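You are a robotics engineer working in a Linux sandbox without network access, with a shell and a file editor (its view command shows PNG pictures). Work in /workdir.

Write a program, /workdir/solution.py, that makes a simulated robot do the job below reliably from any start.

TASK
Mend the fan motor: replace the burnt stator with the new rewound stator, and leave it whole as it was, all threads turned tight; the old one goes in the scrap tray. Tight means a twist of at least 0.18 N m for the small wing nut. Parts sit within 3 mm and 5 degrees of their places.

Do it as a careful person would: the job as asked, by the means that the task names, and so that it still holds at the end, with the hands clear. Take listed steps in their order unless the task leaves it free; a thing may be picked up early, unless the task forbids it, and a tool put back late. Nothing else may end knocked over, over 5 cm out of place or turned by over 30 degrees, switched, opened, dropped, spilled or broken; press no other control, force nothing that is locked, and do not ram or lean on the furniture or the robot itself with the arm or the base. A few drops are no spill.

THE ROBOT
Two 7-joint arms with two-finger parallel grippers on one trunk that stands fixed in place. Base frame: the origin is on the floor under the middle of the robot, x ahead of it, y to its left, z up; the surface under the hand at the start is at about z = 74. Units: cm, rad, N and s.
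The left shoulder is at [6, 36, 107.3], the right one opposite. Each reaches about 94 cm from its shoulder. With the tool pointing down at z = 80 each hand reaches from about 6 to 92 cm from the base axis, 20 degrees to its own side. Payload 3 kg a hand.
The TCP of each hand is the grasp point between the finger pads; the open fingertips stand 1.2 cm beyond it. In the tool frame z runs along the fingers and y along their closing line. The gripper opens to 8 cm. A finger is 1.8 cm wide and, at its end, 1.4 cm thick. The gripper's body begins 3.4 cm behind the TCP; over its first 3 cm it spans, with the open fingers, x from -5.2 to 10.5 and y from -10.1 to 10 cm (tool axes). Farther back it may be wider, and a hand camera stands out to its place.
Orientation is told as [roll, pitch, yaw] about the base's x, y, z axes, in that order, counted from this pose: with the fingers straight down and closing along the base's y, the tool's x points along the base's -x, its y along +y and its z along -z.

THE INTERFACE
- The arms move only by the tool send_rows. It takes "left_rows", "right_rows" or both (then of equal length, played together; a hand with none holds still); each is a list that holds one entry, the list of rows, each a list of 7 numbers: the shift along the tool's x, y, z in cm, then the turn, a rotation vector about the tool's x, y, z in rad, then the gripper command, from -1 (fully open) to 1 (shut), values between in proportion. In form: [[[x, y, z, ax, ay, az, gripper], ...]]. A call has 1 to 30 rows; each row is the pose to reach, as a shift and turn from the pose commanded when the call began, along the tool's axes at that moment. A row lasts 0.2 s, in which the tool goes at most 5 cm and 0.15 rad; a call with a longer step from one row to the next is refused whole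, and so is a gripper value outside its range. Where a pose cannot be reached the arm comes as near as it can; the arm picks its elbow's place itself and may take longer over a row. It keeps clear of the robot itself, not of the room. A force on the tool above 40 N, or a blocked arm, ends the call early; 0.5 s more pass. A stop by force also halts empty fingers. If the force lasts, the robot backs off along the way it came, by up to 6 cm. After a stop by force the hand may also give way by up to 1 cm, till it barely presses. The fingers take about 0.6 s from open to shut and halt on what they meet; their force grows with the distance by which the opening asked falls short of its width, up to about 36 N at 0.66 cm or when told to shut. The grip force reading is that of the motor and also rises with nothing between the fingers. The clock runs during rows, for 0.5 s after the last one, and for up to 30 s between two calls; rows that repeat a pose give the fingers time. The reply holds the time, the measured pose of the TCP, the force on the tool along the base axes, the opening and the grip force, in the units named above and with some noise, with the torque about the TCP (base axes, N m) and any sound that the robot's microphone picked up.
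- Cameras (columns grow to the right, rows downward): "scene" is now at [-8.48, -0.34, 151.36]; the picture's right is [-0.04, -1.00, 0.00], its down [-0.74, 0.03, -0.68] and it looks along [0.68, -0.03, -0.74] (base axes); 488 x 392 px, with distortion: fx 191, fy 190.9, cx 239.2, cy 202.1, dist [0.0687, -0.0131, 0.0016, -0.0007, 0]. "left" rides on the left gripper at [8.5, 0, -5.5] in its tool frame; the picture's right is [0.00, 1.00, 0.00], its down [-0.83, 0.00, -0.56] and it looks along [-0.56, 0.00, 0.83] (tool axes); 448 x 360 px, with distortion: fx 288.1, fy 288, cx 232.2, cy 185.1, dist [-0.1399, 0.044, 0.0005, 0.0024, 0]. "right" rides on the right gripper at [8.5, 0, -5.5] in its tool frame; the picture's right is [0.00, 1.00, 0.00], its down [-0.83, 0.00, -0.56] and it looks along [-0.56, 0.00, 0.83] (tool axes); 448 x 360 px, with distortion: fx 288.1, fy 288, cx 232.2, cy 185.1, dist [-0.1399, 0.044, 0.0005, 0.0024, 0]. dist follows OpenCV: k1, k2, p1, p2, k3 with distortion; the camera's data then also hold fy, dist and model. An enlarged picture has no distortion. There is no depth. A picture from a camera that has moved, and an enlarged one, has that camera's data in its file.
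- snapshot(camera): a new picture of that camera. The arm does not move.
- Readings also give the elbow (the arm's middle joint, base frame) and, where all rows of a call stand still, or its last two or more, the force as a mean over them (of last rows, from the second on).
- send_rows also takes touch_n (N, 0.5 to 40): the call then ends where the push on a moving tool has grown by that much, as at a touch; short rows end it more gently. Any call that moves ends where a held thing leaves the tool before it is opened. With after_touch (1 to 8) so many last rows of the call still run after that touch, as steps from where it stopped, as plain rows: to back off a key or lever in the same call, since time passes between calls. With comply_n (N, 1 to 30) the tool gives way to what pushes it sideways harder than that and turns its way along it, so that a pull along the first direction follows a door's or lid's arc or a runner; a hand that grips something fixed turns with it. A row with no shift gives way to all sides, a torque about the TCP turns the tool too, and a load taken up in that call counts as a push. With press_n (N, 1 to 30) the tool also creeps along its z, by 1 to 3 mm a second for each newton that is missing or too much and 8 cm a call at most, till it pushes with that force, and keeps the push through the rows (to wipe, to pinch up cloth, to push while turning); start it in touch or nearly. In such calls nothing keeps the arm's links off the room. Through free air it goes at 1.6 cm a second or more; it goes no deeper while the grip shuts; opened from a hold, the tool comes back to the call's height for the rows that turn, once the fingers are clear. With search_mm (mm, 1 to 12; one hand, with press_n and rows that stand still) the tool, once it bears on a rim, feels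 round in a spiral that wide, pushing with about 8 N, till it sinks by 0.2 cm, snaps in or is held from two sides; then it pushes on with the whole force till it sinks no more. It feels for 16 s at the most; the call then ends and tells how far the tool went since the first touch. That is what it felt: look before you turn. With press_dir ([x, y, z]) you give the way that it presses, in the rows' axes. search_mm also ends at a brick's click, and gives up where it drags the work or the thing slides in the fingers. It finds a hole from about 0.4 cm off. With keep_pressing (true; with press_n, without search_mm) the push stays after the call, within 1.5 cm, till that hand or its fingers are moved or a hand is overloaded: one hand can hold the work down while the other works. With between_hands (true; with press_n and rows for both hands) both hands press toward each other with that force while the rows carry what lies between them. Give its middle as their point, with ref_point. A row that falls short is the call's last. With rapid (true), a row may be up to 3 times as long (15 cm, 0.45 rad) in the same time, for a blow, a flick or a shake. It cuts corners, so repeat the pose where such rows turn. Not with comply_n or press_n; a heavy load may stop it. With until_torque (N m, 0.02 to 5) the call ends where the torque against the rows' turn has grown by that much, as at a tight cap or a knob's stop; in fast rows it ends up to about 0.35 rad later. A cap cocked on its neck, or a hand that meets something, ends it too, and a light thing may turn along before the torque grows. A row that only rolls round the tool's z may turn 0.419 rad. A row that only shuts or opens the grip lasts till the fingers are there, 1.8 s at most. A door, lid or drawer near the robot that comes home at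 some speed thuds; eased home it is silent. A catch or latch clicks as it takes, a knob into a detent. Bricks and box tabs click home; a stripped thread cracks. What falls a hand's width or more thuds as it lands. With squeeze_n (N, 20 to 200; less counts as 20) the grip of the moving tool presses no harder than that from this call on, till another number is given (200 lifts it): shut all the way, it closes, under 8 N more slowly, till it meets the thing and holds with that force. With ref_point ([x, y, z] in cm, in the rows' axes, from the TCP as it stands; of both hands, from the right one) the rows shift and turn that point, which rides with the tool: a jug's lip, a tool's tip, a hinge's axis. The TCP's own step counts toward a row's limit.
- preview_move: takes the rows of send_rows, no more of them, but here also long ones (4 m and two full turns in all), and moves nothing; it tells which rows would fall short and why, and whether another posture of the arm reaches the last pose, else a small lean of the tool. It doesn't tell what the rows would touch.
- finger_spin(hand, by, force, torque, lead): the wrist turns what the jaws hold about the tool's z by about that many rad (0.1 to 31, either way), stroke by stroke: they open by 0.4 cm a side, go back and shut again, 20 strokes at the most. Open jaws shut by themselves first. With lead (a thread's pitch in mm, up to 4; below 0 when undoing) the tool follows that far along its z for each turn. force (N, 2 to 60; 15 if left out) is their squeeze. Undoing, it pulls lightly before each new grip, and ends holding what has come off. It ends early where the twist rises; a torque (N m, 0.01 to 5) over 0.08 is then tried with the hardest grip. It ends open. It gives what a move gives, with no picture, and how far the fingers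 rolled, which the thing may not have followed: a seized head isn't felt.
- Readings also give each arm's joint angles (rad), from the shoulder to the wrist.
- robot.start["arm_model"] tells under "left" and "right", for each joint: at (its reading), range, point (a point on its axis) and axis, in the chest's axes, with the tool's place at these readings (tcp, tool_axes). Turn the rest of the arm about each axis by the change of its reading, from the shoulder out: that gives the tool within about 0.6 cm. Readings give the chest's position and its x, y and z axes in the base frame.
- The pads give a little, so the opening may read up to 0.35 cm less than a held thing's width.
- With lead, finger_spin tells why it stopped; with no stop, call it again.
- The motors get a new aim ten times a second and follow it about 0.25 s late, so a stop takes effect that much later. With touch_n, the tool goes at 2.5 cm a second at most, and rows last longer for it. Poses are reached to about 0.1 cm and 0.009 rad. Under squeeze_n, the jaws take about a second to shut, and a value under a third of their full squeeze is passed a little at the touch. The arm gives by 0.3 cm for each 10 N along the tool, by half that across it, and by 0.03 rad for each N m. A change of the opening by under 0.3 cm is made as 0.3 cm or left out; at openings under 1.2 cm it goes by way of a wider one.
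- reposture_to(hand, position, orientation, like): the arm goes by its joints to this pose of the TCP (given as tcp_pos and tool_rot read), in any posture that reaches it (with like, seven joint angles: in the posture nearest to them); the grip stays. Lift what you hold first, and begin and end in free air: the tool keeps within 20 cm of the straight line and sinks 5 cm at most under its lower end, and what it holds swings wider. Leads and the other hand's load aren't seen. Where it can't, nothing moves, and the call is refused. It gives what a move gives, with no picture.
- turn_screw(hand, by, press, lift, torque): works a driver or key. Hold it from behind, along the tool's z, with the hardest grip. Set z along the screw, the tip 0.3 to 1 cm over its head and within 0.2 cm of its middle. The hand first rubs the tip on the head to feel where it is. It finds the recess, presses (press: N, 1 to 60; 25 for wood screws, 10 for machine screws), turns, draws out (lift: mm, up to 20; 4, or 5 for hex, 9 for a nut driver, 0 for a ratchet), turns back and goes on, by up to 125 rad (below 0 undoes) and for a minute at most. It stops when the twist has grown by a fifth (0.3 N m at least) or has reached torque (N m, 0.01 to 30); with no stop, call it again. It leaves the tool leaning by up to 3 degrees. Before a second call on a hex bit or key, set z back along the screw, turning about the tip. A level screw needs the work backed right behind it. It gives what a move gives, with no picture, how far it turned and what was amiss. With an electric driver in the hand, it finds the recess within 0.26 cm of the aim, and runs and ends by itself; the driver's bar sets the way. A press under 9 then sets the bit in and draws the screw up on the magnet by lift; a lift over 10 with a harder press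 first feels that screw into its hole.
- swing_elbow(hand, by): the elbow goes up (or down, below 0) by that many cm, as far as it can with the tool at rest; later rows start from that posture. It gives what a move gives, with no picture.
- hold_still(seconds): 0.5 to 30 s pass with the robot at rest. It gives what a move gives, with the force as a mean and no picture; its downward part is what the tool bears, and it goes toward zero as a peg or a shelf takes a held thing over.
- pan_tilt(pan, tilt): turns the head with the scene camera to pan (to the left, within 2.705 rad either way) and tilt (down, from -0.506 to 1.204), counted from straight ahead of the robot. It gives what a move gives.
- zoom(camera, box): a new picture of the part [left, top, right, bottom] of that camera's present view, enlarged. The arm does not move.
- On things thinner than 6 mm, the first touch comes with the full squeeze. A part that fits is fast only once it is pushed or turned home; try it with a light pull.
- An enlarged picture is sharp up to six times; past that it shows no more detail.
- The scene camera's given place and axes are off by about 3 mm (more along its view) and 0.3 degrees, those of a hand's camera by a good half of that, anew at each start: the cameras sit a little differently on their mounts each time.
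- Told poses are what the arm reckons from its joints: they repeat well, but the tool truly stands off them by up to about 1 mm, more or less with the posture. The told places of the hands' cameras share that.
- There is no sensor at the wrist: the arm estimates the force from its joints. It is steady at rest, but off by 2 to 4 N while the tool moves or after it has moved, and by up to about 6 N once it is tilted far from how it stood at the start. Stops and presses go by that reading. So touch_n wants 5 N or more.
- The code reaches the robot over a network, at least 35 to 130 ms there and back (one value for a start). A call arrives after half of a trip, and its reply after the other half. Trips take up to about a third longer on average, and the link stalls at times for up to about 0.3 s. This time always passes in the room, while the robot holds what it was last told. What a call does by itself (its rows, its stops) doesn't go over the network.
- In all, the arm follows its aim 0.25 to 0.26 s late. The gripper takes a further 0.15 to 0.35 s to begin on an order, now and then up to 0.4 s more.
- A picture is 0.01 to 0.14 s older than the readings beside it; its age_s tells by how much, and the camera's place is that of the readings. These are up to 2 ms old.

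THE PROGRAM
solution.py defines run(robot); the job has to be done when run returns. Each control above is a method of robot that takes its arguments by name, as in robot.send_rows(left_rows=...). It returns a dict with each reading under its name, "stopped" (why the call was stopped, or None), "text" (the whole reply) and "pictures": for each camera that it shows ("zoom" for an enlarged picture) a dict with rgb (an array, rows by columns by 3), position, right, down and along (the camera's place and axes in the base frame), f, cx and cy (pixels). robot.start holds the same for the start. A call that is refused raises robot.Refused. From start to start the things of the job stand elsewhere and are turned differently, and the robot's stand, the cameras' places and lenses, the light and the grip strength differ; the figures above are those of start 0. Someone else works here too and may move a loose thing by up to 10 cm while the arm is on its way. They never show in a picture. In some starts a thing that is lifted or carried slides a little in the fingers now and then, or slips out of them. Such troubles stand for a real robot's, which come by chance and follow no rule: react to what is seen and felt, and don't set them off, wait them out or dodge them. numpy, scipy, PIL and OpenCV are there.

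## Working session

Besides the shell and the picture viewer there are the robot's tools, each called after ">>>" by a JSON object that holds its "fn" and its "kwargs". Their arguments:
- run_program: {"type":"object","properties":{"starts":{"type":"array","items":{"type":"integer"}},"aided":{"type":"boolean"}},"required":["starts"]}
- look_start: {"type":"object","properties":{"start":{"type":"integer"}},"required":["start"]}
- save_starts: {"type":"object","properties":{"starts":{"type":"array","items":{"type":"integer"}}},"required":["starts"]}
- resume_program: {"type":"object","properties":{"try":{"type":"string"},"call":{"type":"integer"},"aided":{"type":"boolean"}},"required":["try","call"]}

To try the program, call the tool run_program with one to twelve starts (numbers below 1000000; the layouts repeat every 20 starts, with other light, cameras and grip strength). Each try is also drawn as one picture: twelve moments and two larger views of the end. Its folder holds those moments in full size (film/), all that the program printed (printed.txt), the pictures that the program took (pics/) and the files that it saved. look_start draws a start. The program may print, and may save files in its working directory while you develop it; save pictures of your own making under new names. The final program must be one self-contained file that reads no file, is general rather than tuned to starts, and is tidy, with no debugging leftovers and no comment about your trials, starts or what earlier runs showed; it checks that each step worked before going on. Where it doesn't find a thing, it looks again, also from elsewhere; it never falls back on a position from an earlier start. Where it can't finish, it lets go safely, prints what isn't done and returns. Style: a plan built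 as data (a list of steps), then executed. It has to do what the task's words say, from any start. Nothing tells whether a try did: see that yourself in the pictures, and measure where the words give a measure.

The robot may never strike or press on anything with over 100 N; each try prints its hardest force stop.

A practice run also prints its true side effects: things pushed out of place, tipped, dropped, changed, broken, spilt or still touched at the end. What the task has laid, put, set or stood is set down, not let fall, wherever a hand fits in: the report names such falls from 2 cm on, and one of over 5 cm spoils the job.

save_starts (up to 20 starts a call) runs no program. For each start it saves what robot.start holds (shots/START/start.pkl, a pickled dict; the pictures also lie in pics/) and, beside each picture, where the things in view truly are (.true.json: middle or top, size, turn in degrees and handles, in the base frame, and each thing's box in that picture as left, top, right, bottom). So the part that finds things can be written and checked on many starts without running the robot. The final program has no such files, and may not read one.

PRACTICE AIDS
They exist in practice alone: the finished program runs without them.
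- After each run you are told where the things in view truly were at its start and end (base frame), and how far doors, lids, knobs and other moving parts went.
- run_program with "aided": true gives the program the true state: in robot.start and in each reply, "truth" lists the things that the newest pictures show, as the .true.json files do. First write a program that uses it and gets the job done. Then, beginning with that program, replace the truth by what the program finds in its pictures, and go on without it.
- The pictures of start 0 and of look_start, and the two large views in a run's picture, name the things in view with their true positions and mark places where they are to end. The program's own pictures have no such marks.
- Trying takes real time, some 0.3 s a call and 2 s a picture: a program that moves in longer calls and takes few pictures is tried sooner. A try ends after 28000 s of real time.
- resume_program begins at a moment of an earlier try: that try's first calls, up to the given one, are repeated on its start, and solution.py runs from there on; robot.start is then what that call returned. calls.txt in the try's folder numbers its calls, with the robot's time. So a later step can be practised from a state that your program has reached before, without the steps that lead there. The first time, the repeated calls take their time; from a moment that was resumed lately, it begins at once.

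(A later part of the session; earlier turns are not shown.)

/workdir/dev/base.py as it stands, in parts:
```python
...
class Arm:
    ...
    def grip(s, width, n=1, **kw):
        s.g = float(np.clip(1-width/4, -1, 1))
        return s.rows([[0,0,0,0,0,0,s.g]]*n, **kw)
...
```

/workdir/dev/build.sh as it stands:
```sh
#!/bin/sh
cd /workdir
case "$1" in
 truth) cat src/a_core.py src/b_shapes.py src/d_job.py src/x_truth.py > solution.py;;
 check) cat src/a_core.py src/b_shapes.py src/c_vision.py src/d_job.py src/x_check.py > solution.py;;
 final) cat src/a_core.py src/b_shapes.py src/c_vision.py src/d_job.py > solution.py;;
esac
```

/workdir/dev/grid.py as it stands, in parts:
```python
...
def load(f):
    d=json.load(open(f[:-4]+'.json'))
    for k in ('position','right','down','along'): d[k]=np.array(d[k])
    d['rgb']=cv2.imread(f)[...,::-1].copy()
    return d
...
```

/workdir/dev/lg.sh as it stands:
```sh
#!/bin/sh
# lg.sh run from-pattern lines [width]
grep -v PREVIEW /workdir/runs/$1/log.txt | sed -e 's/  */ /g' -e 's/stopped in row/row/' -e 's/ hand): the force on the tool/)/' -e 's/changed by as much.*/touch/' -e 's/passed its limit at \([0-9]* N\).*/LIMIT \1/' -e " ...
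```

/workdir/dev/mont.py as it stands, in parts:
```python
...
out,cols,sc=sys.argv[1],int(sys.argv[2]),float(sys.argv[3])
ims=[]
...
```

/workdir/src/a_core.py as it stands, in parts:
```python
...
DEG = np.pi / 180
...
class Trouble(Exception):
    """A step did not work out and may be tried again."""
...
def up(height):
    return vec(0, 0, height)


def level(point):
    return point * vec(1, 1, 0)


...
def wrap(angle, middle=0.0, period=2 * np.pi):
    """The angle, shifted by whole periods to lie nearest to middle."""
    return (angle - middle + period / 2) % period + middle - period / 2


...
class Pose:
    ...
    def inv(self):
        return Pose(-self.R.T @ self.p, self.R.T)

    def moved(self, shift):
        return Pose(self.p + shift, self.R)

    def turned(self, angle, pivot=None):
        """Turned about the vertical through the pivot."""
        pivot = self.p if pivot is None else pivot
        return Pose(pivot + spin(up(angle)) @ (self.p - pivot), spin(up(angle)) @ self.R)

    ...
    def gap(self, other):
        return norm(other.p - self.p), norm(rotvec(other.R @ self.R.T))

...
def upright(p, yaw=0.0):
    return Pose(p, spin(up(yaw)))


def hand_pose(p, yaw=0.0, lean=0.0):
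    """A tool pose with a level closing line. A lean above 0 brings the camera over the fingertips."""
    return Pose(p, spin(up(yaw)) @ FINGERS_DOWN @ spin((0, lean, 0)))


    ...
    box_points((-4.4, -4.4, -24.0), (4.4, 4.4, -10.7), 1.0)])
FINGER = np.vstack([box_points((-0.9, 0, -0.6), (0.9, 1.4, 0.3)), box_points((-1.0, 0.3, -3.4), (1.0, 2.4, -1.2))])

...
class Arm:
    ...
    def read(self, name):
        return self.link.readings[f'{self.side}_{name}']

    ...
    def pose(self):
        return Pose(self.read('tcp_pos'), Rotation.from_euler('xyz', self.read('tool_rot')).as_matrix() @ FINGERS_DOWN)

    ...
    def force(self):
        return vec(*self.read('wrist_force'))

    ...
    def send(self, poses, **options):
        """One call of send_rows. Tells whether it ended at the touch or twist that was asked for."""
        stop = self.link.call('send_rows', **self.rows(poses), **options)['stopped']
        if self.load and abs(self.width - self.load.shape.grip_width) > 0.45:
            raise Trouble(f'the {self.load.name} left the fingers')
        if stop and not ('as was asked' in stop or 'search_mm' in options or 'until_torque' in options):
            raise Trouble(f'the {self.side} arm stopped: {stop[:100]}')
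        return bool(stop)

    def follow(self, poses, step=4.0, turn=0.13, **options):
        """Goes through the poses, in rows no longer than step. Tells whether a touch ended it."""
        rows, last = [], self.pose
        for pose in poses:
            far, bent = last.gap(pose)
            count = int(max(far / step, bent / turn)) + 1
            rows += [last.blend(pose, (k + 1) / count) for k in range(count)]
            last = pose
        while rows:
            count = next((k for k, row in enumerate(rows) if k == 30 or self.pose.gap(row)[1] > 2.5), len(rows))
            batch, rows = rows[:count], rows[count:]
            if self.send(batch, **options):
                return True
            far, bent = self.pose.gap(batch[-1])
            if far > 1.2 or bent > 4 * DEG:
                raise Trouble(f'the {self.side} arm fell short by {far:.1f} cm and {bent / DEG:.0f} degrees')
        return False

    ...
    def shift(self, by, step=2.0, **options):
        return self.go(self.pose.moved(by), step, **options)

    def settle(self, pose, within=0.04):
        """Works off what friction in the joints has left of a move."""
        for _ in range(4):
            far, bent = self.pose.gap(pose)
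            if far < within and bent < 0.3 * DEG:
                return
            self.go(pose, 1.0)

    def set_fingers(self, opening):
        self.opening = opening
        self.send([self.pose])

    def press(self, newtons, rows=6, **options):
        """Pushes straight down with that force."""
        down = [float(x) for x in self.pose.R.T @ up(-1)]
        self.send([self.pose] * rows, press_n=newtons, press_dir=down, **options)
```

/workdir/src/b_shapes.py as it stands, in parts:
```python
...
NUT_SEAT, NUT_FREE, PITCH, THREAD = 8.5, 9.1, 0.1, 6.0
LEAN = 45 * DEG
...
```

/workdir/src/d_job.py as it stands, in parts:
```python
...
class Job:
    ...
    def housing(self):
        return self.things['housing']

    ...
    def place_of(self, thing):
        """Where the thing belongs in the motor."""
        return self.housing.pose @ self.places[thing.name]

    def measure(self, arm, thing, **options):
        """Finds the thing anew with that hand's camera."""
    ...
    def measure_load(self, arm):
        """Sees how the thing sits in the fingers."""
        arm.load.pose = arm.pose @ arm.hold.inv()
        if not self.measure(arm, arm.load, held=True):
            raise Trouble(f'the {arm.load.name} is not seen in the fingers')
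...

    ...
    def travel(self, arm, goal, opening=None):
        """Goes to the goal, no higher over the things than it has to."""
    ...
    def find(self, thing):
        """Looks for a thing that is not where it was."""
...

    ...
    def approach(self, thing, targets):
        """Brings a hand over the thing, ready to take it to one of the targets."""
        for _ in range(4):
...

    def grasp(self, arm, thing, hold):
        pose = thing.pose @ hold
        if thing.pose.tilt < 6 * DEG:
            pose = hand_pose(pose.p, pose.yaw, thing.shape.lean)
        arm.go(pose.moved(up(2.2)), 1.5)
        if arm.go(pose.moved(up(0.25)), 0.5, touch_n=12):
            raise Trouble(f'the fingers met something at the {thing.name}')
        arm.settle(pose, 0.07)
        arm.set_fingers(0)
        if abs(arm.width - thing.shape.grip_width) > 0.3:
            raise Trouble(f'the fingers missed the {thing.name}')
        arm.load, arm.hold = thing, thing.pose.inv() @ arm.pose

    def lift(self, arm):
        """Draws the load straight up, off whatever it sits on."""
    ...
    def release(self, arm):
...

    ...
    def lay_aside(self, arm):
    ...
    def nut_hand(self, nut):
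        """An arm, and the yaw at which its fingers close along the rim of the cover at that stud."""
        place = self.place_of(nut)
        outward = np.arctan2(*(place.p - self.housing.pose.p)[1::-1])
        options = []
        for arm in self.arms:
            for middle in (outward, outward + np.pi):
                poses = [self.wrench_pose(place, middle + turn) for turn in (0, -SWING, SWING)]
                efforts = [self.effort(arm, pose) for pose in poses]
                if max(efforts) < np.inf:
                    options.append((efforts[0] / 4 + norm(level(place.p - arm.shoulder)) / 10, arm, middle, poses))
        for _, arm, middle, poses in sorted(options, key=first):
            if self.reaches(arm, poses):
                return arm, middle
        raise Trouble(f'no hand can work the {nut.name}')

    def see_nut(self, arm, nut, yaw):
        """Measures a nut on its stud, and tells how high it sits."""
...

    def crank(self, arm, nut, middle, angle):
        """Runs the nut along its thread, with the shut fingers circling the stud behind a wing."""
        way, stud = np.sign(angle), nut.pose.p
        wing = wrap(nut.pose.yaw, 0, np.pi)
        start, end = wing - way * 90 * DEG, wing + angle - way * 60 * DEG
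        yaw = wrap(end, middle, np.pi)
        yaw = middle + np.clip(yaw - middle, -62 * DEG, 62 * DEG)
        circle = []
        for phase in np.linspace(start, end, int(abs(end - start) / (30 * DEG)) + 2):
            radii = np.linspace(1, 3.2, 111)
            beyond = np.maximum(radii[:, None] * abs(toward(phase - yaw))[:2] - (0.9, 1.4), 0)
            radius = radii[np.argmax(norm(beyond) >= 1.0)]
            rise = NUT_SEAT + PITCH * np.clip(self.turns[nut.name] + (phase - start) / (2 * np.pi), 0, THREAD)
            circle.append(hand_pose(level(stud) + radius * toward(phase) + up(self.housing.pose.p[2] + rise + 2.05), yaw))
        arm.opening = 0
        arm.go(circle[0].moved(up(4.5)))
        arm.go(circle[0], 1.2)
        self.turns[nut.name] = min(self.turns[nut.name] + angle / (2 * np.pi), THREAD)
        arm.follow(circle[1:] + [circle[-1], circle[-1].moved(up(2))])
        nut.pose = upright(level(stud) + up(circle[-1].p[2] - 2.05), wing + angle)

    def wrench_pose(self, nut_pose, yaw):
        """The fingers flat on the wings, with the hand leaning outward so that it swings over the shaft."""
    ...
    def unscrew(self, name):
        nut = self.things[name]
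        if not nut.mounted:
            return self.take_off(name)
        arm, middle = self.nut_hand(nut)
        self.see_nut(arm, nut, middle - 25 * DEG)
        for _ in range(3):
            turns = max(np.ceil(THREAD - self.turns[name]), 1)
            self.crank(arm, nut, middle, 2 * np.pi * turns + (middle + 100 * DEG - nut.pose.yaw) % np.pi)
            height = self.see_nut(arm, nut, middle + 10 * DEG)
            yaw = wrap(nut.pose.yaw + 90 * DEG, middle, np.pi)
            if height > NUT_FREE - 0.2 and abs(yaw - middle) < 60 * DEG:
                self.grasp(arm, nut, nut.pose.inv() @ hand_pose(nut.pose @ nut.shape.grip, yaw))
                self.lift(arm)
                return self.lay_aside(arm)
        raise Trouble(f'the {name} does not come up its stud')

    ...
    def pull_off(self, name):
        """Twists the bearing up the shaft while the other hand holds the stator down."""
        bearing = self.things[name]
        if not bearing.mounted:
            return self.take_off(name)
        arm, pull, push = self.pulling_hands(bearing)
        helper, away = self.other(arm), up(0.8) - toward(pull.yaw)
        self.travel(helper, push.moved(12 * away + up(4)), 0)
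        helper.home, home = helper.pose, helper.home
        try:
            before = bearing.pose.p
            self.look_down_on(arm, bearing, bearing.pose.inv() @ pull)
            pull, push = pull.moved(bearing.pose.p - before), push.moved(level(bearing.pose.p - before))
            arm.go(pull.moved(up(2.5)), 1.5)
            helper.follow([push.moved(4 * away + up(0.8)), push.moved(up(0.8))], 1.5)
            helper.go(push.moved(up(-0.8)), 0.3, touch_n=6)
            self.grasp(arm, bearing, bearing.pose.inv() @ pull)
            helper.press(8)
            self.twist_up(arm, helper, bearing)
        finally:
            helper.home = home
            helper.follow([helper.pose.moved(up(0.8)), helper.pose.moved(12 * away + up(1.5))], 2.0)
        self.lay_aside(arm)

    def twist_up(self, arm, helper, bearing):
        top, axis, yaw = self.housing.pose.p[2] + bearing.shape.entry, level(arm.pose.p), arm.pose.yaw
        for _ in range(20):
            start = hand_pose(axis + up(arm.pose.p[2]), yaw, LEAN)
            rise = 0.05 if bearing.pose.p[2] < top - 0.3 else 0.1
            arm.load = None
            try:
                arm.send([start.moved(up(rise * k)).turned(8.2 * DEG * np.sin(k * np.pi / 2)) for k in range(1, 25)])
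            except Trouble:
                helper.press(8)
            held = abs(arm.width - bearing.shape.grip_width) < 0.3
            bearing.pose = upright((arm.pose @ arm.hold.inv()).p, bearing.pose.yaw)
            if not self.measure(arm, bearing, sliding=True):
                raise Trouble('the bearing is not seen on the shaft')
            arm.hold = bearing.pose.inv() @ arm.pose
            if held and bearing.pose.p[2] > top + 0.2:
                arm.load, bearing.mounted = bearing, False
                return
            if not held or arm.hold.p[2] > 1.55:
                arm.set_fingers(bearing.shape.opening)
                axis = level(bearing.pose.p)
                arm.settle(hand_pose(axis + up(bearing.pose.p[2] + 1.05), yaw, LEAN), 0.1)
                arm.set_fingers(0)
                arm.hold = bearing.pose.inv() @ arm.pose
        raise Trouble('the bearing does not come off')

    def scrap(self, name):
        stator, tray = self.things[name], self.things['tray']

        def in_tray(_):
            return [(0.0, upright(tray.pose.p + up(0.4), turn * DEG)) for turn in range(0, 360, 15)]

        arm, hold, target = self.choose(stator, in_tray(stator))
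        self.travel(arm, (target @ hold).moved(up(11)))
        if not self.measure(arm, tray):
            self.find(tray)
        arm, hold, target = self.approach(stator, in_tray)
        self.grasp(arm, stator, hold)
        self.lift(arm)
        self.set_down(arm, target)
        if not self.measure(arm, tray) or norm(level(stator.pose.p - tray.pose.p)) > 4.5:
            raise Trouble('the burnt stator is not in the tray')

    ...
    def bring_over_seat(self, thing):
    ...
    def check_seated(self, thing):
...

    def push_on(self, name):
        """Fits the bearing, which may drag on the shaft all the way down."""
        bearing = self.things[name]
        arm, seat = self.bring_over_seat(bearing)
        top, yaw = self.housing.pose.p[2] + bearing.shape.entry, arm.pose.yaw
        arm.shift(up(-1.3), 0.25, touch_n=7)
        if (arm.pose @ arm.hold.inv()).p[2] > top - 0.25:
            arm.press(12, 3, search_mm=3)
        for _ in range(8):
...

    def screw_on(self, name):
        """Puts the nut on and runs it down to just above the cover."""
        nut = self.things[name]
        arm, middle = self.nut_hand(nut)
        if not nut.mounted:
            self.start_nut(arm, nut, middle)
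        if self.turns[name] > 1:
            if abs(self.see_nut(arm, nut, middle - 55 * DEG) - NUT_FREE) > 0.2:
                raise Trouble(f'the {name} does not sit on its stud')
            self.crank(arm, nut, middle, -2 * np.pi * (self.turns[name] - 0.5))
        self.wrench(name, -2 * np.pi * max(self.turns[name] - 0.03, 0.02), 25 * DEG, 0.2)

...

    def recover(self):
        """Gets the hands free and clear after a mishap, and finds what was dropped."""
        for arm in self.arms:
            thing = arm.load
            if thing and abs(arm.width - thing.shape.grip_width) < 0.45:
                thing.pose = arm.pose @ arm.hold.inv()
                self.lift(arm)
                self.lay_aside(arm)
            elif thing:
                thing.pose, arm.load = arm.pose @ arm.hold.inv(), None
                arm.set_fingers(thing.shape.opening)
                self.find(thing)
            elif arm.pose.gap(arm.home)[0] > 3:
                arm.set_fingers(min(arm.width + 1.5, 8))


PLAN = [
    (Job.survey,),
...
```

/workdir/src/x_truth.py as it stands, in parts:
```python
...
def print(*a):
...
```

```bash
cd /workdir && dev/lg.sh 026_start10 'done: 12' 40 200 | grep -v choose; echo; dev/lg.sh 026_start8 'done: 12' 26 200 | grep -v choose; for s in 1 7 10 14 18; do grep -E '^(done: (9|1[0-3]) |pull off|push on)' runs/026_start$s/log.txt | cut -c1-100 | tr '\n' '|'; echo; done
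```

```text
done: 12 fit rewound stator t=841.3 calls=648
 see 852.7 r housing [63.7 10.2 74. ] yaw 6 tilt 0 d=[0. 0. 0.] w=4.0 F=[ 0. -2. 0.7]
 see 852.7 r rewound stator [63.7 10.2 76.97] yaw -24 tilt 0 d=[ 0. 0. -0.] w=4.0 F=[ 0. -2. 0.7]
 see 857.4 r bearing [ 46.6 -17.6 73.98] yaw 13 tilt 0 d=[0. 0. 0.] w=5.18 F=[1.7 0.2 0.2]
 860.1 r touch_n=12 p=[ 46.58 -17.62 75.77] yaw=-89.9 F=[0. 0. 0.6] Tz=0.69 w=5.18 
 see 864.8 r held bearing [ 46.6 -17.7 76.98] yaw 13 tilt 0 d=[-0.01 -0.01 0.07] w=3.31 F=[ 1.4 -1.5 -2.6]
 see 873.1 r held bearing [63.7 10.1 89.22] yaw 7 tilt 0 d=[-0.04 -0.1 0.01] w=3.31 F=[ 0.2 -1.7 -1.4]
 see 877.2 r held bearing [63.7 10.3 89.18] yaw 6 tilt 0 d=[-0.02 0.08 -0.04] w=3.31 F=[ 0.4 0.4 -1.5]
 see 879.7 r held bearing [63.7 10.2 89.18] yaw 6 tilt 0 d=[ 0.01 0.01 -0.01] w=3.31 F=[ 0.8 0.1 -1.2]
 881.9 r touch_n=7 p=[63.74 10.23 89.83] yaw=-97.5 F=[ 0. -0.8 0.2] Tz=0.65 w=3.31 row 6 (right) touch
 see 881.9 r held bearing [63.7 10.2 88.25] yaw 6 tilt 0 d=[-0. -0.02 0.01] w=3.31 F=[ 0. -0.8 0.2]
 883.4 r touch_n=28 p=[63.79 10.24 89.4 ] yaw=-97.4 F=[-1.5 -2.2 15.8] Tz=0.77 w=3.31 
 see 883.4 r held bearing [63.8 10.2 87.82] yaw 6 tilt 0 d=[ 0.04 -0.02 0.01] w=3.31 F=[-1.5 -2.2 15.8]
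 884.9 r touch_n=28 p=[63.81 10.27 88.14] yaw=-97.4 F=[-1.8 -2.4 16.7] Tz=0.46 w=3.31 
 see 884.9 r held bearing [63.8 10.2 86.55] yaw 6 tilt 0 d=[-0.02 -0.03 -0.02] w=3.31 F=[-1.8 -2.4 16.7]
 886.4 r touch_n=28 p=[63.81 10.28 86.81] yaw=-97.4 F=[-2.4 -2.2 15.8] Tz=0.56 w=3.31 
 see 886.4 r held bearing [63.8 10.2 85.22] yaw 6 tilt 0 d=[ 0. -0.01 0. ] w=3.31 F=[-2.4 -2.2 15.8]
 887.9 r touch_n=28 p=[63.81 10.25 85.54] yaw=-97.4 F=[-3.6 -1.8 16.7] Tz=0.48 w=3.31 
 see 887.9 r held bearing [63.8 10.2 83.98] yaw 6 tilt 0 d=[0. 0.03 0.02] w=3.31 F=[-3.6 -1.8 16.7]
 889.4 r touch_n=28 p=[63.79 10.29 84.26] yaw=-97.4 F=[-3.2 -2.5 17.6] Tz=0.74 w=3.31 
 see 889.4 r held bearing [63.8 10.2 82.68] yaw 6 tilt 0 d=[ 0.02 -0.04 -0.02] w=3.31 F=[-3.2 -2.5 17.6]
 890.7 r touch_n=28 p=[63.72 10.26 83.06] yaw=-97.4 F=[-5.6 -3.7 17.6] Tz=0.7 w=3.31 
 see 890.7 r held bearing [63.7 10.2 81.48] yaw 6 tilt 1 d=[-0.03 0.03 -0. ] w=3.31 F=[-5.6 -3.7 17.6]
 896.4 r touch_n=30 p=[63.7 10.04 83.5 ] yaw=-97.2 F=[-4.9 -3.9 16. ] Tz=0.58 w=3.28 
push on bearing: the right arm fell short by 1.2 cm and 1 degrees
 see 911.0 l housing [63.7 10.2 74. ] yaw 6 tilt 0 d=[0. 0. 0.] w=3.98 F=[1.4 1. 0.5]
 see 911.0 l rewound stator [63.7 10.2 76.97] yaw -24 tilt 0 d=[ 0. 0. -0.] w=3.98 F=[1.4 1. 0.5]
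 see 913.0 l bearing [63.7 10.2 81.35] yaw 7 tilt 1 d=[0. 0. 0.43] w=5.17 F=[1.5 0.2 2. ]
 916.2 l touch_n=12 p=[63.69 10.11 83.15] yaw=90.8 F=[ 2. -0.3 0.9] Tz=-0.47 w=5.17 
 MOVED 924.6 rewound stator [63.7, 10.2, 82.8] -> [63.6, 10.2, 90.8] 1
 see 924.6 l held bearing [63.7 10.2 89.25] yaw 15 tilt 2 d=[ 0.04 0.01 -0.24] w=3.29 F=[ 1.3 0. -11.1]
 see 930.6 l held bearing [63.7 10.2 89.18] yaw 5 tilt 2 d=[-0.08 -0.03 -0.01] w=3.29 F=[ 0.5 -0.1 -9.1]
 see 934.8 l held bearing [63.8 10.2 89.25] yaw 6 tilt 2 d=[0.05 0.03 0.05] w=3.29 F=[ 0.3 0.5 -9.4]
 see 937.3 l held bearing [63.7 10.2 89.15] yaw 6 tilt 2 d=[ 0.02 0. -0.02] w=3.29 F=[ 1. 0. -8.9]
 939.2 l touch_n=7 p=[63.69 10.19 89.7 ] yaw=82.6 F=[-0.1 0.7 -7.6] Tz=-0.44 w=3.29 
 MOVED 939.2 rewound stator [63.7, 10.2, 90.6] -> [63.7, 10.2, 89.4] 1

done: 12 fit rewound stator t=708.3 calls=570
 see 716.3 l housing [43.2 10.2 74. ] yaw 4 tilt 0 d=[0. 0. 0.] w=3.98 F=[1. 1.2 0. ]
 see 716.3 l rewound stator [43.2 10.2 76.97] yaw -86 tilt 0 d=[0. 0. 0.] w=3.98 F=[1. 1.2 0. ]
 see 721.9 l bearing [26.5 50. 73.98] yaw 15 tilt 0 d=[0. 0. 0.] w=5.18 F=[ 0.1 -0.1 1.1]
 724.5 l touch_n=12 p=[26.49 49.98 75.78] yaw=90.0 F=[0.5 0.8 1.6] Tz=-0.08 w=5.18 
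 see 730.5 l held bearing [26.5 50. 76.98] yaw 15 tilt 0 d=[-0.01 0.01 0.02] w=3.34 F=[ 0.3 1.5 -1.3]
 see 737.3 l held bearing [43.2 10.2 89.25] yaw 19 tilt 0 d=[-0. 0.02 0.02] w=3.34 F=[0.1 0.5 1. ]
 739.3 l touch_n=7 p=[43.23 10.19 89.78] yaw=94.0 F=[1.3 0.4 2. ] Tz=-0.08 w=3.34 row 6 (left) touch
 see 739.3 l held bearing [43.2 10.2 88.22] yaw 19 tilt 0 d=[ 0.02 -0. -0. ] w=3.34 F=[1.3 0.4 2. ]
 740.8 l touch_n=28 p=[43.22 10.19 88.96] yaw=94.1 F=[-1.3 0.3 15.8] Tz=0.04 w=3.34 
 see 740.8 l held bearing [43.2 10.2 87.38] yaw 19 tilt 0 d=[ 0.01 0.01 -0.03] w=3.34 F=[-1.3 0.3 15.8]
 742.2 l touch_n=28 p=[43.27 10.19 87.66] yaw=94.1 F=[-2.9 1. 16.8] Tz=0.12 w=3.34 
 see 742.2 l held bearing [43.3 10.2 86.08] yaw 19 tilt 0 d=[ 0.05 -0. -0. ] w=3.34 F=[-2.9 1. 16.8]
 743.6 l touch_n=28 p=[43.26 10.21 86.36] yaw=94.1 F=[-1.5 0.2 17.6] Tz=0.03 w=3.34 
 see 743.6 l held bearing [43.2 10.2 84.78] yaw 19 tilt 1 d=[-0.09 -0.02 -0. ] w=3.34 F=[-1.5 0.2 17.6]
 745.0 l touch_n=28 p=[43.29 10.21 85.11] yaw=94.1 F=[-4.6 -0.1 17.6] Tz=0.19 w=3.34 
 see 745.0 l held bearing [43.3 10.2 83.55] yaw 19 tilt 1 d=[0.07 0. 0.02] w=3.34 F=[-4.6 -0.1 17.6]
 746.4 l touch_n=28 p=[43.24 10.2 83.79] yaw=94.1 F=[-2.3 -0.4 18.3] Tz=0.02 w=3.34 
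 see 746.4 l held bearing [43.2 10.2 82.25] yaw 19 tilt 1 d=[-0.05 0.01 0.02] w=3.34 F=[-2.3 -0.4 18.3]
 747.5 l touch_n=28 p=[43.21 10.19 83.07] yaw=94.1 F=[-3.7 -1.8 18.9] Tz=0.16 w=3.34 
 see 747.5 l held bearing [43.2 10.2 81.48] yaw 19 tilt 1 d=[ 0.03 0.01 -0.05] w=3.34 F=[-3.7 -1.8 18.9]
 753.3 l touch_n=30 p=[42.9 10.33 84.02] yaw=94.0 F=[-4.7 1.9 5.6] Tz=-0.09 w=2.37 row 5 (left) touch
 see 756.5 l bearing [43.3 10.2 81.42] yaw 20 tilt 3 d=[ 0.1 0. -0.02] w=5.2 F=[ 0.8 0.8 -0.8]
done: 13 push on bearing t=756.5 calls=614
done: 9 take off thrust ring t=327.2 calls=231|pull off bearing: the bearing does not come off|pull off bearing: the right arm stopped: stopped in row 2 (right hand): the force on the tool passed|pull off bearing: the bearing does not come off|pull off bearing: the bearing does not come off|pull off bearing: the bearing does not come off|
done: 9 take off thrust ring t=326.6 calls=217|pull off bearing: the bearing does not come off|pull off bearing: the bearing does not come off|pull off bearing: the bearing does not come off|pull off bearing: the right arm stopped: stopped in row 1 (right hand): the force on the tool passed|pull off bearing: the right arm stopped: stopped in row 5 (right hand): the force on the tool passed|
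done: 9 take off thrust ring t=351.2 calls=232|pull off bearing: the bearing does not come off|pull off bearing: the bearing does not come off|pull off bearing: the bearing does not come off|pull off bearing: the bearing does not come off|done: 10 pull off bearing t=757.1 calls=577|done: 11 scrap burnt stator t=794.5 calls=605|done: 12 fit rewound stator t=841.3 calls=648|push on bearing: the right arm fell short by 1.2 cm and 1 degrees|push on bearing: the left arm fell short by 1.2 cm and 0 degrees|push on bearing: the left arm fell short by 1.2 cm and 0 degrees|push on bearing: the left arm fell short by 1.3 cm and 1 degrees|push on bearing: the left arm fell short by 1.2 cm and 0 degrees|
done: 9 take off thrust ring t=324.2 calls=229|pull off bearing: the bearing does not come off|pull off bearing: the bearing does not come off|pull off bearing: the bearing does not come off|pull off bearing: the bearing does not come off|pull off bearing: the bearing does not come off|
done: 9 take off thrust ring t=363.9 calls=237|pull off bearing: the bearing does not come off|pull off bearing: the bearing does not come off|pull off bearing: the bearing does not come off|pull off bearing: the right arm stopped: stopped in row 2 (right hand): the force on the tool passed|pull off bearing: the bearing does not come off|
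```

```bash
cd /workdir && python3 - <<'EOF'
import re
p='src/a_core.py'; s=open(p).read()
s=s.replace('''        if stop and not ('as was asked' in stop or 'search_mm' in options or 'until_torque' in options):''','''        if stop and not ('as was asked' in stop or 'search_mm' in options):''')
s=s.replace('''    def follow(self, poses, step=4.0, turn=0.13, **options):''','''    def follow(self, poses, step=4.0, turn=0.13, slack=1.2, **options):''')
s=s.replace('''            if far > 1.2 or bent > 4 * DEG:''','''            if far > slack or bent > slack * 3.5 * DEG:''')
s=s.replace('''    def set_fingers(self, opening):''','''    def ease(self):
        """Gives way till the hand no longer pushes or pulls."""
        if abs(self.force[2]) > 5:
            self.shift(up(self.force[2] * GIVE), 0.4, slack=2.5)

    def set_fingers(self, opening):''')
s=s.replace('''FINGER = np.vstack(''','''GIVE = 0.045
FINGER = np.vstack(''')
open(p,'w').write(s)

p='src/d_job.py'; s=open(p).read()
s=s.replace('''        place = self.place_of(nut)
        self.travel(arm, hand_pose(place.p + up(6.2), yaw), nut.shape.opening)
        if not self.measure(arm, nut, spun=True):
            raise Trouble(f'the {nut.name} is not seen on its stud')
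        return''','''        place, heading = self.place_of(nut), nut.pose.yaw
        self.travel(arm, hand_pose(place.p + up(6.2), yaw), nut.shape.opening)
        if not self.measure(arm, nut, spun=True):
            raise Trouble(f'the {nut.name} is not seen on its stud')
        self.turns[nut.name] = min(self.turns[nut.name] + wrap(nut.pose.yaw - heading, 0, np.pi) / (2 * np.pi), THREAD)
        return''')
s=s.replace('''    def crank(self, arm, nut, middle, angle):''','''    def crank(self, arm, nut, yaw, angle):''')
s=s.replace('''        yaw = wrap(end, middle, np.pi)
        yaw = middle + np.clip(yaw - middle, -62 * DEG, 62 * DEG)
''','')
s=s.replace('''        arm.follow(circle[1:] + [circle[-1], circle[-1].moved(up(2))])
        nut.pose = upright(level(stud) + up(circle[-1].p[2] - 2.05), wing + angle)
''','''        nut.pose = upright(level(stud) + up(circle[-1].p[2] - 2.05), wing + angle)
        arm.follow(circle[1:] + [circle[-1], circle[-1].moved(up(2))])
''')
s=s.replace("(middle + 100 * DEG - nut.pose.yaw) % np.pi)","(middle + 70 * DEG - nut.pose.yaw) % np.pi)")
s=s.replace("height = self.see_nut(arm, nut, middle + 10 * DEG)","height = self.see_nut(arm, nut, middle)")
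s=s.replace("self.see_nut(arm, nut, middle - 25 * DEG)\n        for _ in range(3):","self.see_nut(arm, nut, middle)\n        for _ in range(3):")
s=s.replace("if abs(self.see_nut(arm, nut, middle - 55 * DEG) - NUT_FREE) > 0.2:","if abs(self.see_nut(arm, nut, middle) - NUT_FREE) > 0.2:")
s=s.replace('''"""Twists the bearing up the shaft while the other hand holds the stator down."""''','''"""Draws the bearing up the shaft while the other hand holds the stator down."""''')
s=s.replace('''            helper.press(8)
            self.twist_up(arm, helper, bearing)
''','''            self.draw_up(arm, bearing)
''')
a=s.index('    def twist_up('); b=s.index('    def scrap(')
s=s[:a]+'''    def slide(self, arm, bearing, poses, **options):
        """Moves the bearing along the shaft, and sees how far it has followed the fingers."""
        arm.load = None
        try:
            stopped = arm.follow(poses, 0.4, 0.145, 3.0, **options)
        except Trouble:
            stopped = True
        if self.grips_now(arm, bearing):
            bearing.pose = upright((arm.pose @ arm.hold.inv()).p, bearing.pose.yaw)
        if not self.measure(arm, bearing, sliding=True):
            raise Trouble('the bearing is not seen on the shaft')
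        arm.hold = bearing.pose.inv() @ arm.pose
        return stopped

    def grips_now(self, arm, thing):
        return abs(arm.width - thing.shape.grip_width) < 0.3

    def regrip(self, arm, bearing, height):
        arm.ease()
        arm.set_fingers(bearing.shape.opening)
        self.grasp_at(arm, bearing, hand_pose(bearing.pose.p + up(height), arm.pose.yaw, LEAN))

    def draw_up(self, arm, bearing):
        """Pulls in short strokes. Where the fingers slip, takes a new hold and twists as it pulls."""
        top, axis, yaw, twist = self.housing.pose.p[2] + bearing.shape.entry, level(arm.pose.p), arm.pose.yaw, 0
        for _ in range(30):
            start, before = hand_pose(axis + up(arm.pose.p[2]), yaw, LEAN), bearing.pose.p[2]
            rows = range(1, 25 if twist else 13)
            self.slide(arm, bearing, [start.moved(up(1.2 * k / len(rows))).turned(twist * np.sin(k * np.pi / 2)) for k in rows])
            if self.grips_now(arm, bearing) and bearing.pose.p[2] > top + 0.2:
                arm.load, bearing.mounted = bearing, False
                return
            if not self.grips_now(arm, bearing) or arm.hold.p[2] > 1.55:
                twist = 8 * DEG if bearing.pose.p[2] < before + 0.5 else twist
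                self.regrip(arm, bearing, 1.05)
        raise Trouble('the bearing does not come off')

'''+s[b:]
s=s.replace('''            raise Trouble(f'the fingers met something at the {thing.name}')
        arm.settle(pose, 0.07)
        arm.set_fingers(0)
        if abs(arm.width - thing.shape.grip_width) > 0.3:''','''            raise Trouble(f'the fingers met something at the {thing.name}')
        self.grasp_at(arm, thing, pose)

    def grasp_at(self, arm, thing, pose):
        arm.settle(pose, 0.07)
        arm.set_fingers(0)
        if not self.grips_now(arm, thing):''')
a=s.index('    def push_on('); b=s.index('    def screw_on(')
s=s[:a]+'''    def start_bearing(self, bearing):
        """Gets the bearing onto the end of the shaft, or a new hold on it where it is on already."""
        if bearing.mounted:
            arm, hold, _ = self.approach(bearing, self.seats)
            self.grasp(arm, bearing, hold)
            return arm
        arm, _ = self.bring_over_seat(bearing)
        top = self.housing.pose.p[2] + bearing.shape.entry
        arm.shift(up(-1.3), 0.25, touch_n=7)
        if (arm.pose @ arm.hold.inv()).p[2] > top - 0.25:
            arm.press(12, 3, search_mm=3)
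        self.measure_load(arm)
        if bearing.pose.p[2] > top - 0.25:
            raise Trouble('the bearing does not start on the shaft')
        return arm

    def push_on(self, name):
        """Fits the bearing, which drags on the shaft all the way down."""
        bearing = self.things[name]
        arm = self.start_bearing(bearing)
        seat, axis = self.place_of(bearing).p[2], level(arm.pose.p)
        for _ in range(16):
            before = bearing.pose.p[2]
            goal = Pose(axis + up(arm.pose.p[2] - min(before - seat + 0.7, 1.4)), arm.pose.R)
            stopped = self.slide(arm, bearing, [goal], touch_n=float(np.clip(28 - arm.force[2], 8, 28)))
            if bearing.pose.p[2] < seat + 0.2 and (stopped or bearing.pose.p[2] > before - 0.1):
                break
            if not self.grips_now(arm, bearing) or arm.hold.p[2] < 1.2:
                self.regrip(arm, bearing, bearing.shape.grip[2])
        arm.ease()
        arm.load = bearing
        if not self.release(arm):
            raise Trouble('the bearing is not seen on the shaft')
        self.check_seated(bearing)

'''+s[b:]
a=s.index('    def recover('); b=s.index('PLAN = [')
s=s[:a]+'''    def let_go(self, arm):
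        """Opens the fingers a little and draws the hand up."""
        if arm.load:
            arm.load.pose, arm.load = arm.pose @ arm.hold.inv(), None
        arm.ease()
        arm.set_fingers(min(arm.width + 1.5, 8))
        arm.shift(up(3))

    def recover(self):
        """Gets the hands free and clear after a mishap, and finds what was dropped."""
        for arm in self.arms:
            thing = arm.load
            if thing and not self.grips_now(arm, thing):
                self.let_go(arm)
                self.find(thing)
            elif thing and not (thing.mounted and thing.kind == 'bearing' and thing.pose.p[2] < self.housing.pose.p[2] + 14.4):
                thing.pose = arm.pose @ arm.hold.inv()
                self.lift(arm)
                self.lay_aside(arm)
            elif arm.pose.gap(arm.home)[0] > 3:
                self.let_go(arm)


'''+s[b:]
open(p,'w').write(s)
p='dev/fake.py'; s=open(p).read()
open(p,'w').write(s)
EOF
dev/build.sh truth && mkdir -p /tmp/fk && cd /tmp/fk && python3 /workdir/dev/fake.py 1 10 && grep -E 'Not done|: the|: no' log.txt | grep -v ' p=' | head
```

```text
1 time 862 calls 496
10 time 875 calls 495
```

```bash
cd /workdir && cat dev/mont.py && cat > dev/looks.py <<'EOF'
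"""looks.py run [list | out.png cols scale idx...]"""
import sys,pickle,numpy as np,cv2
D=pickle.load(open(f'/workdir/runs/{sys.argv[1]}/looks.pkl','rb')); L=D['looks']
if sys.argv[2]=='list':
    last=None; out=[]
    for i,l in enumerate(L):
        k=f"{l['tag']}:{(l.get('name') or '')[:9]}:{l.get('hand','s')[0]}"
        if k!=last: out.append(f'{i}={k}')
        last=k
    print(' '.join(out))
else:
    cols,sc=int(sys.argv[3]),float(sys.argv[4]); ims=[]
    for i in map(int,sys.argv[5:]):
        im=cv2.resize(np.ascontiguousarray(L[i]['pic']['rgb'][...,::-1]),(int(448*sc),int(360*sc)),interpolation=cv2.INTER_AREA)
        cv2.putText(im,f"{i} {L[i]['tag']} {L[i].get('name')}",(3,14),0,0.45,(0,255,255),1); ims.append(im)
    while len(ims)%cols: ims.append(ims[0]*0)
    cv2.imwrite(sys.argv[2],np.vstack([np.hstack(ims[k:k+cols]) for k in range(0,len(ims),cols)]))
EOF
python3 dev/looks.py 026_start8 list | cut -c1-3000; python3 - <<'EOF'
import pickle
D=pickle.load(open('/workdir/runs/026_start8/looks.pkl','rb')); L=D['looks']
for i in (0,4,5,8): print({k:(v.shape if hasattr(v,'shape') and v.size>9 else v) for k,v in L[i]['pic'].items()})
EOF
```

```text
import sys,cv2,numpy as np
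# usage: mont.py out cols scale files...
out,cols,sc=sys.argv[1],int(sys.argv[2]),float(sys.argv[3])
ims=[]
for f in sys.argv[4:]:
    im=cv2.imread(f)
    im=cv2.resize(im,None,fx=sc,fy=sc,interpolation=cv2.INTER_CUBIC if sc>1 else cv2.INTER_AREA)
    cv2.putText(im,'/'.join(f.split('/')[-3::2])[:-4],(3,12),0,0.4,(0,255,255),1)
    ims.append(im)
H=max(i.shape[0] for i in ims);W=max(i.shape[1] for i in ims)
rows=(len(ims)+cols-1)//cols
M=np.zeros((rows*H,cols*W,3),np.uint8)
for k,i in enumerate(ims):
    r,c=divmod(k,cols);M[r*H:r*H+i.shape[0],c*W:c*W+i.shape[1]]=i
cv2.imwrite(out,M)
0=finger::l 2=finger::r 4=scene::s 5=scenezoom::s 6=survey:housing:l 8=look:capacitor:l 9=held:capacitor:l 11=look:capacitor:l 12=look:second nu:l 13=look:first nut:l 14=look:third nut:r 17=held:third nut:r 19=look:third nut:r 20=look:first nut:l 22=held:first nut:l 24=look:first nut:l 25=look:second nu:l 27=held:second nu:l 29=look:second nu:l 30=look:cover:l 31=held:cover:l 33=look:cover:l 34=look:thrust ri:r 35=held:thrust ri:r 37=look:thrust ri:r 38=look:bearing:l 39=sliding:bearing:l 59=look:bearing:l 60=sliding:bearing:l 80=look:bearing:l 81=sliding:bearing:l 101=look:bearing:l 102=sliding:bearing:l 103=held:bearing:l 104=look:bearing:l 105=look:tray:r 106=look:burnt sta:r 107=shaft:burnt sta:r 108=held:burnt sta:r 110=look:burnt sta:r 111=shaft:burnt sta:r 112=look:tray:r 113=look:housing:l 114=look:rewound s:l 115=shaft:rewound s:l 116=held:rewound s:l 119=look:rewound s:l 120=shaft:rewound s:l 121=look:housing:l 122=look:rewound s:l 123=shaft:rewound s:l 124=look:bearing:l 125=held:bearing:l 134=sliding:bearing:l 135=look:housing:r 136=look:rewound s:r 137=shaft:rewound s:r 138=look:thrust ri:r 139=held:thrust ri:r 143=look:thrust ri:r 144=look:housing:l 145=look:rewound s:l 146=shaft:rewound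 s:l 147=look:cover:l 148=held:cover:l 151=look:cover:l 152=stud:housing:l 154=look:second nu:l 155=held:second nu:l 156=stud:housing:l 157=held:second nu:l 160=look:second nu:l 163=stud:housing:l 165=look:first nut:l 166=held:first nut:l 167=stud:housing:l 168=held:first nut:l 172=look:first nut:l 175=stud:housing:r 177=look:third nut:r 178=held:third nut:r 179=stud:housing:r 180=held:third nut:r 182=look:third nut:r 186=look:first nut:l 191=look:second nu:l 193=look:first nut:l 194=look:third nut:r 195=look:housing:l 196=look:rewound s:l 197=shaft:rewound s:l 198=look:capacitor:l 199=held:capacitor:l 200=search::s 201=search:capacitor:l 202=found:capacitor:l 203=look:housing:l 204=look:rewound s:l 205=shaft:rewound s:l 206=look:capacitor:l 207=held:capacitor:l 210=look:capacitor:l
{'position': array([ 46.9 ,  40.52, 110.08]), 'right': array([-1.1e-03,  1.0e+00,  1.0e-04]), 'down': array([0.8276, 0.0009, 0.5614]), 'along': array([ 5.614e-01,  6.000e-04, -8.276e-01]), 'f': 724.7, 'cx': 648.3, 'cy': -110.5, 'age_s': 0.114, 'rgb': (358, 448, 3)}
{'position': array([ -8.82,   0.48, 150.87]), 'right': array([ 0.0627, -0.998 ,  0.    ]), 'down': array([-0.7767, -0.0488, -0.628 ]), 'along': array([ 0.6267,  0.0394, -0.7782]), 'f': 247.3, 'cx': 239.2, 'cy': 202.1, 'fy': 247.1, 'dist': array([ 0.0687, -0.0131,  0.0016, -0.0007,  0.    ]), 'model': 'radial', 'age_s': 0.12, 'rgb': (392, 488, 3)}
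{'position': array([ -8.82,   0.47, 150.87]), 'right': array([ 0.0627, -0.998 ,  0.    ]), 'down': array([-0.7767, -0.0488, -0.628 ]), 'along': array([ 0.6268,  0.0394, -0.7782]), 'f': 416.0, 'cx': 280.2, 'cy': 144.6, 'age_s': 0.113, 'rgb': (392, 488, 3)}
{'position': array([46.14, 14.76, 99.51]), 'right': array([ 0.863 , -0.5052, -0.0016]), 'down': array([-0.4169, -0.714 ,  0.5625]), 'along': array([-0.2854, -0.4848, -0.8268]), 'f': 569.4, 'cx': 222.1, 'cy': 257.8, 'age_s': 0.101, 'rgb': (358, 448, 3)}
```

```bash
cd /workdir && python3 dev/looks.py 026_start8 /tmp/a.png 4 0.85 0 4 5 6 7 8 9 11 12 15 16 17 && python3 dev/looks.py 026_start8 /tmp/b.png 4 0.85 19 30 31 33 34 35 37 38 39 100 103 104 && python3 dev/looks.py 026_start8 /tmp/c.png 4 0.85 105 106 107 108 110 112 113 114 115 117 119 121 && python3 dev/looks.py 026_start8 /tmp/d.png 4 0.85 123 126 131 134 140 149 152 153 156 157 160 208
```

```text
(no output)
```

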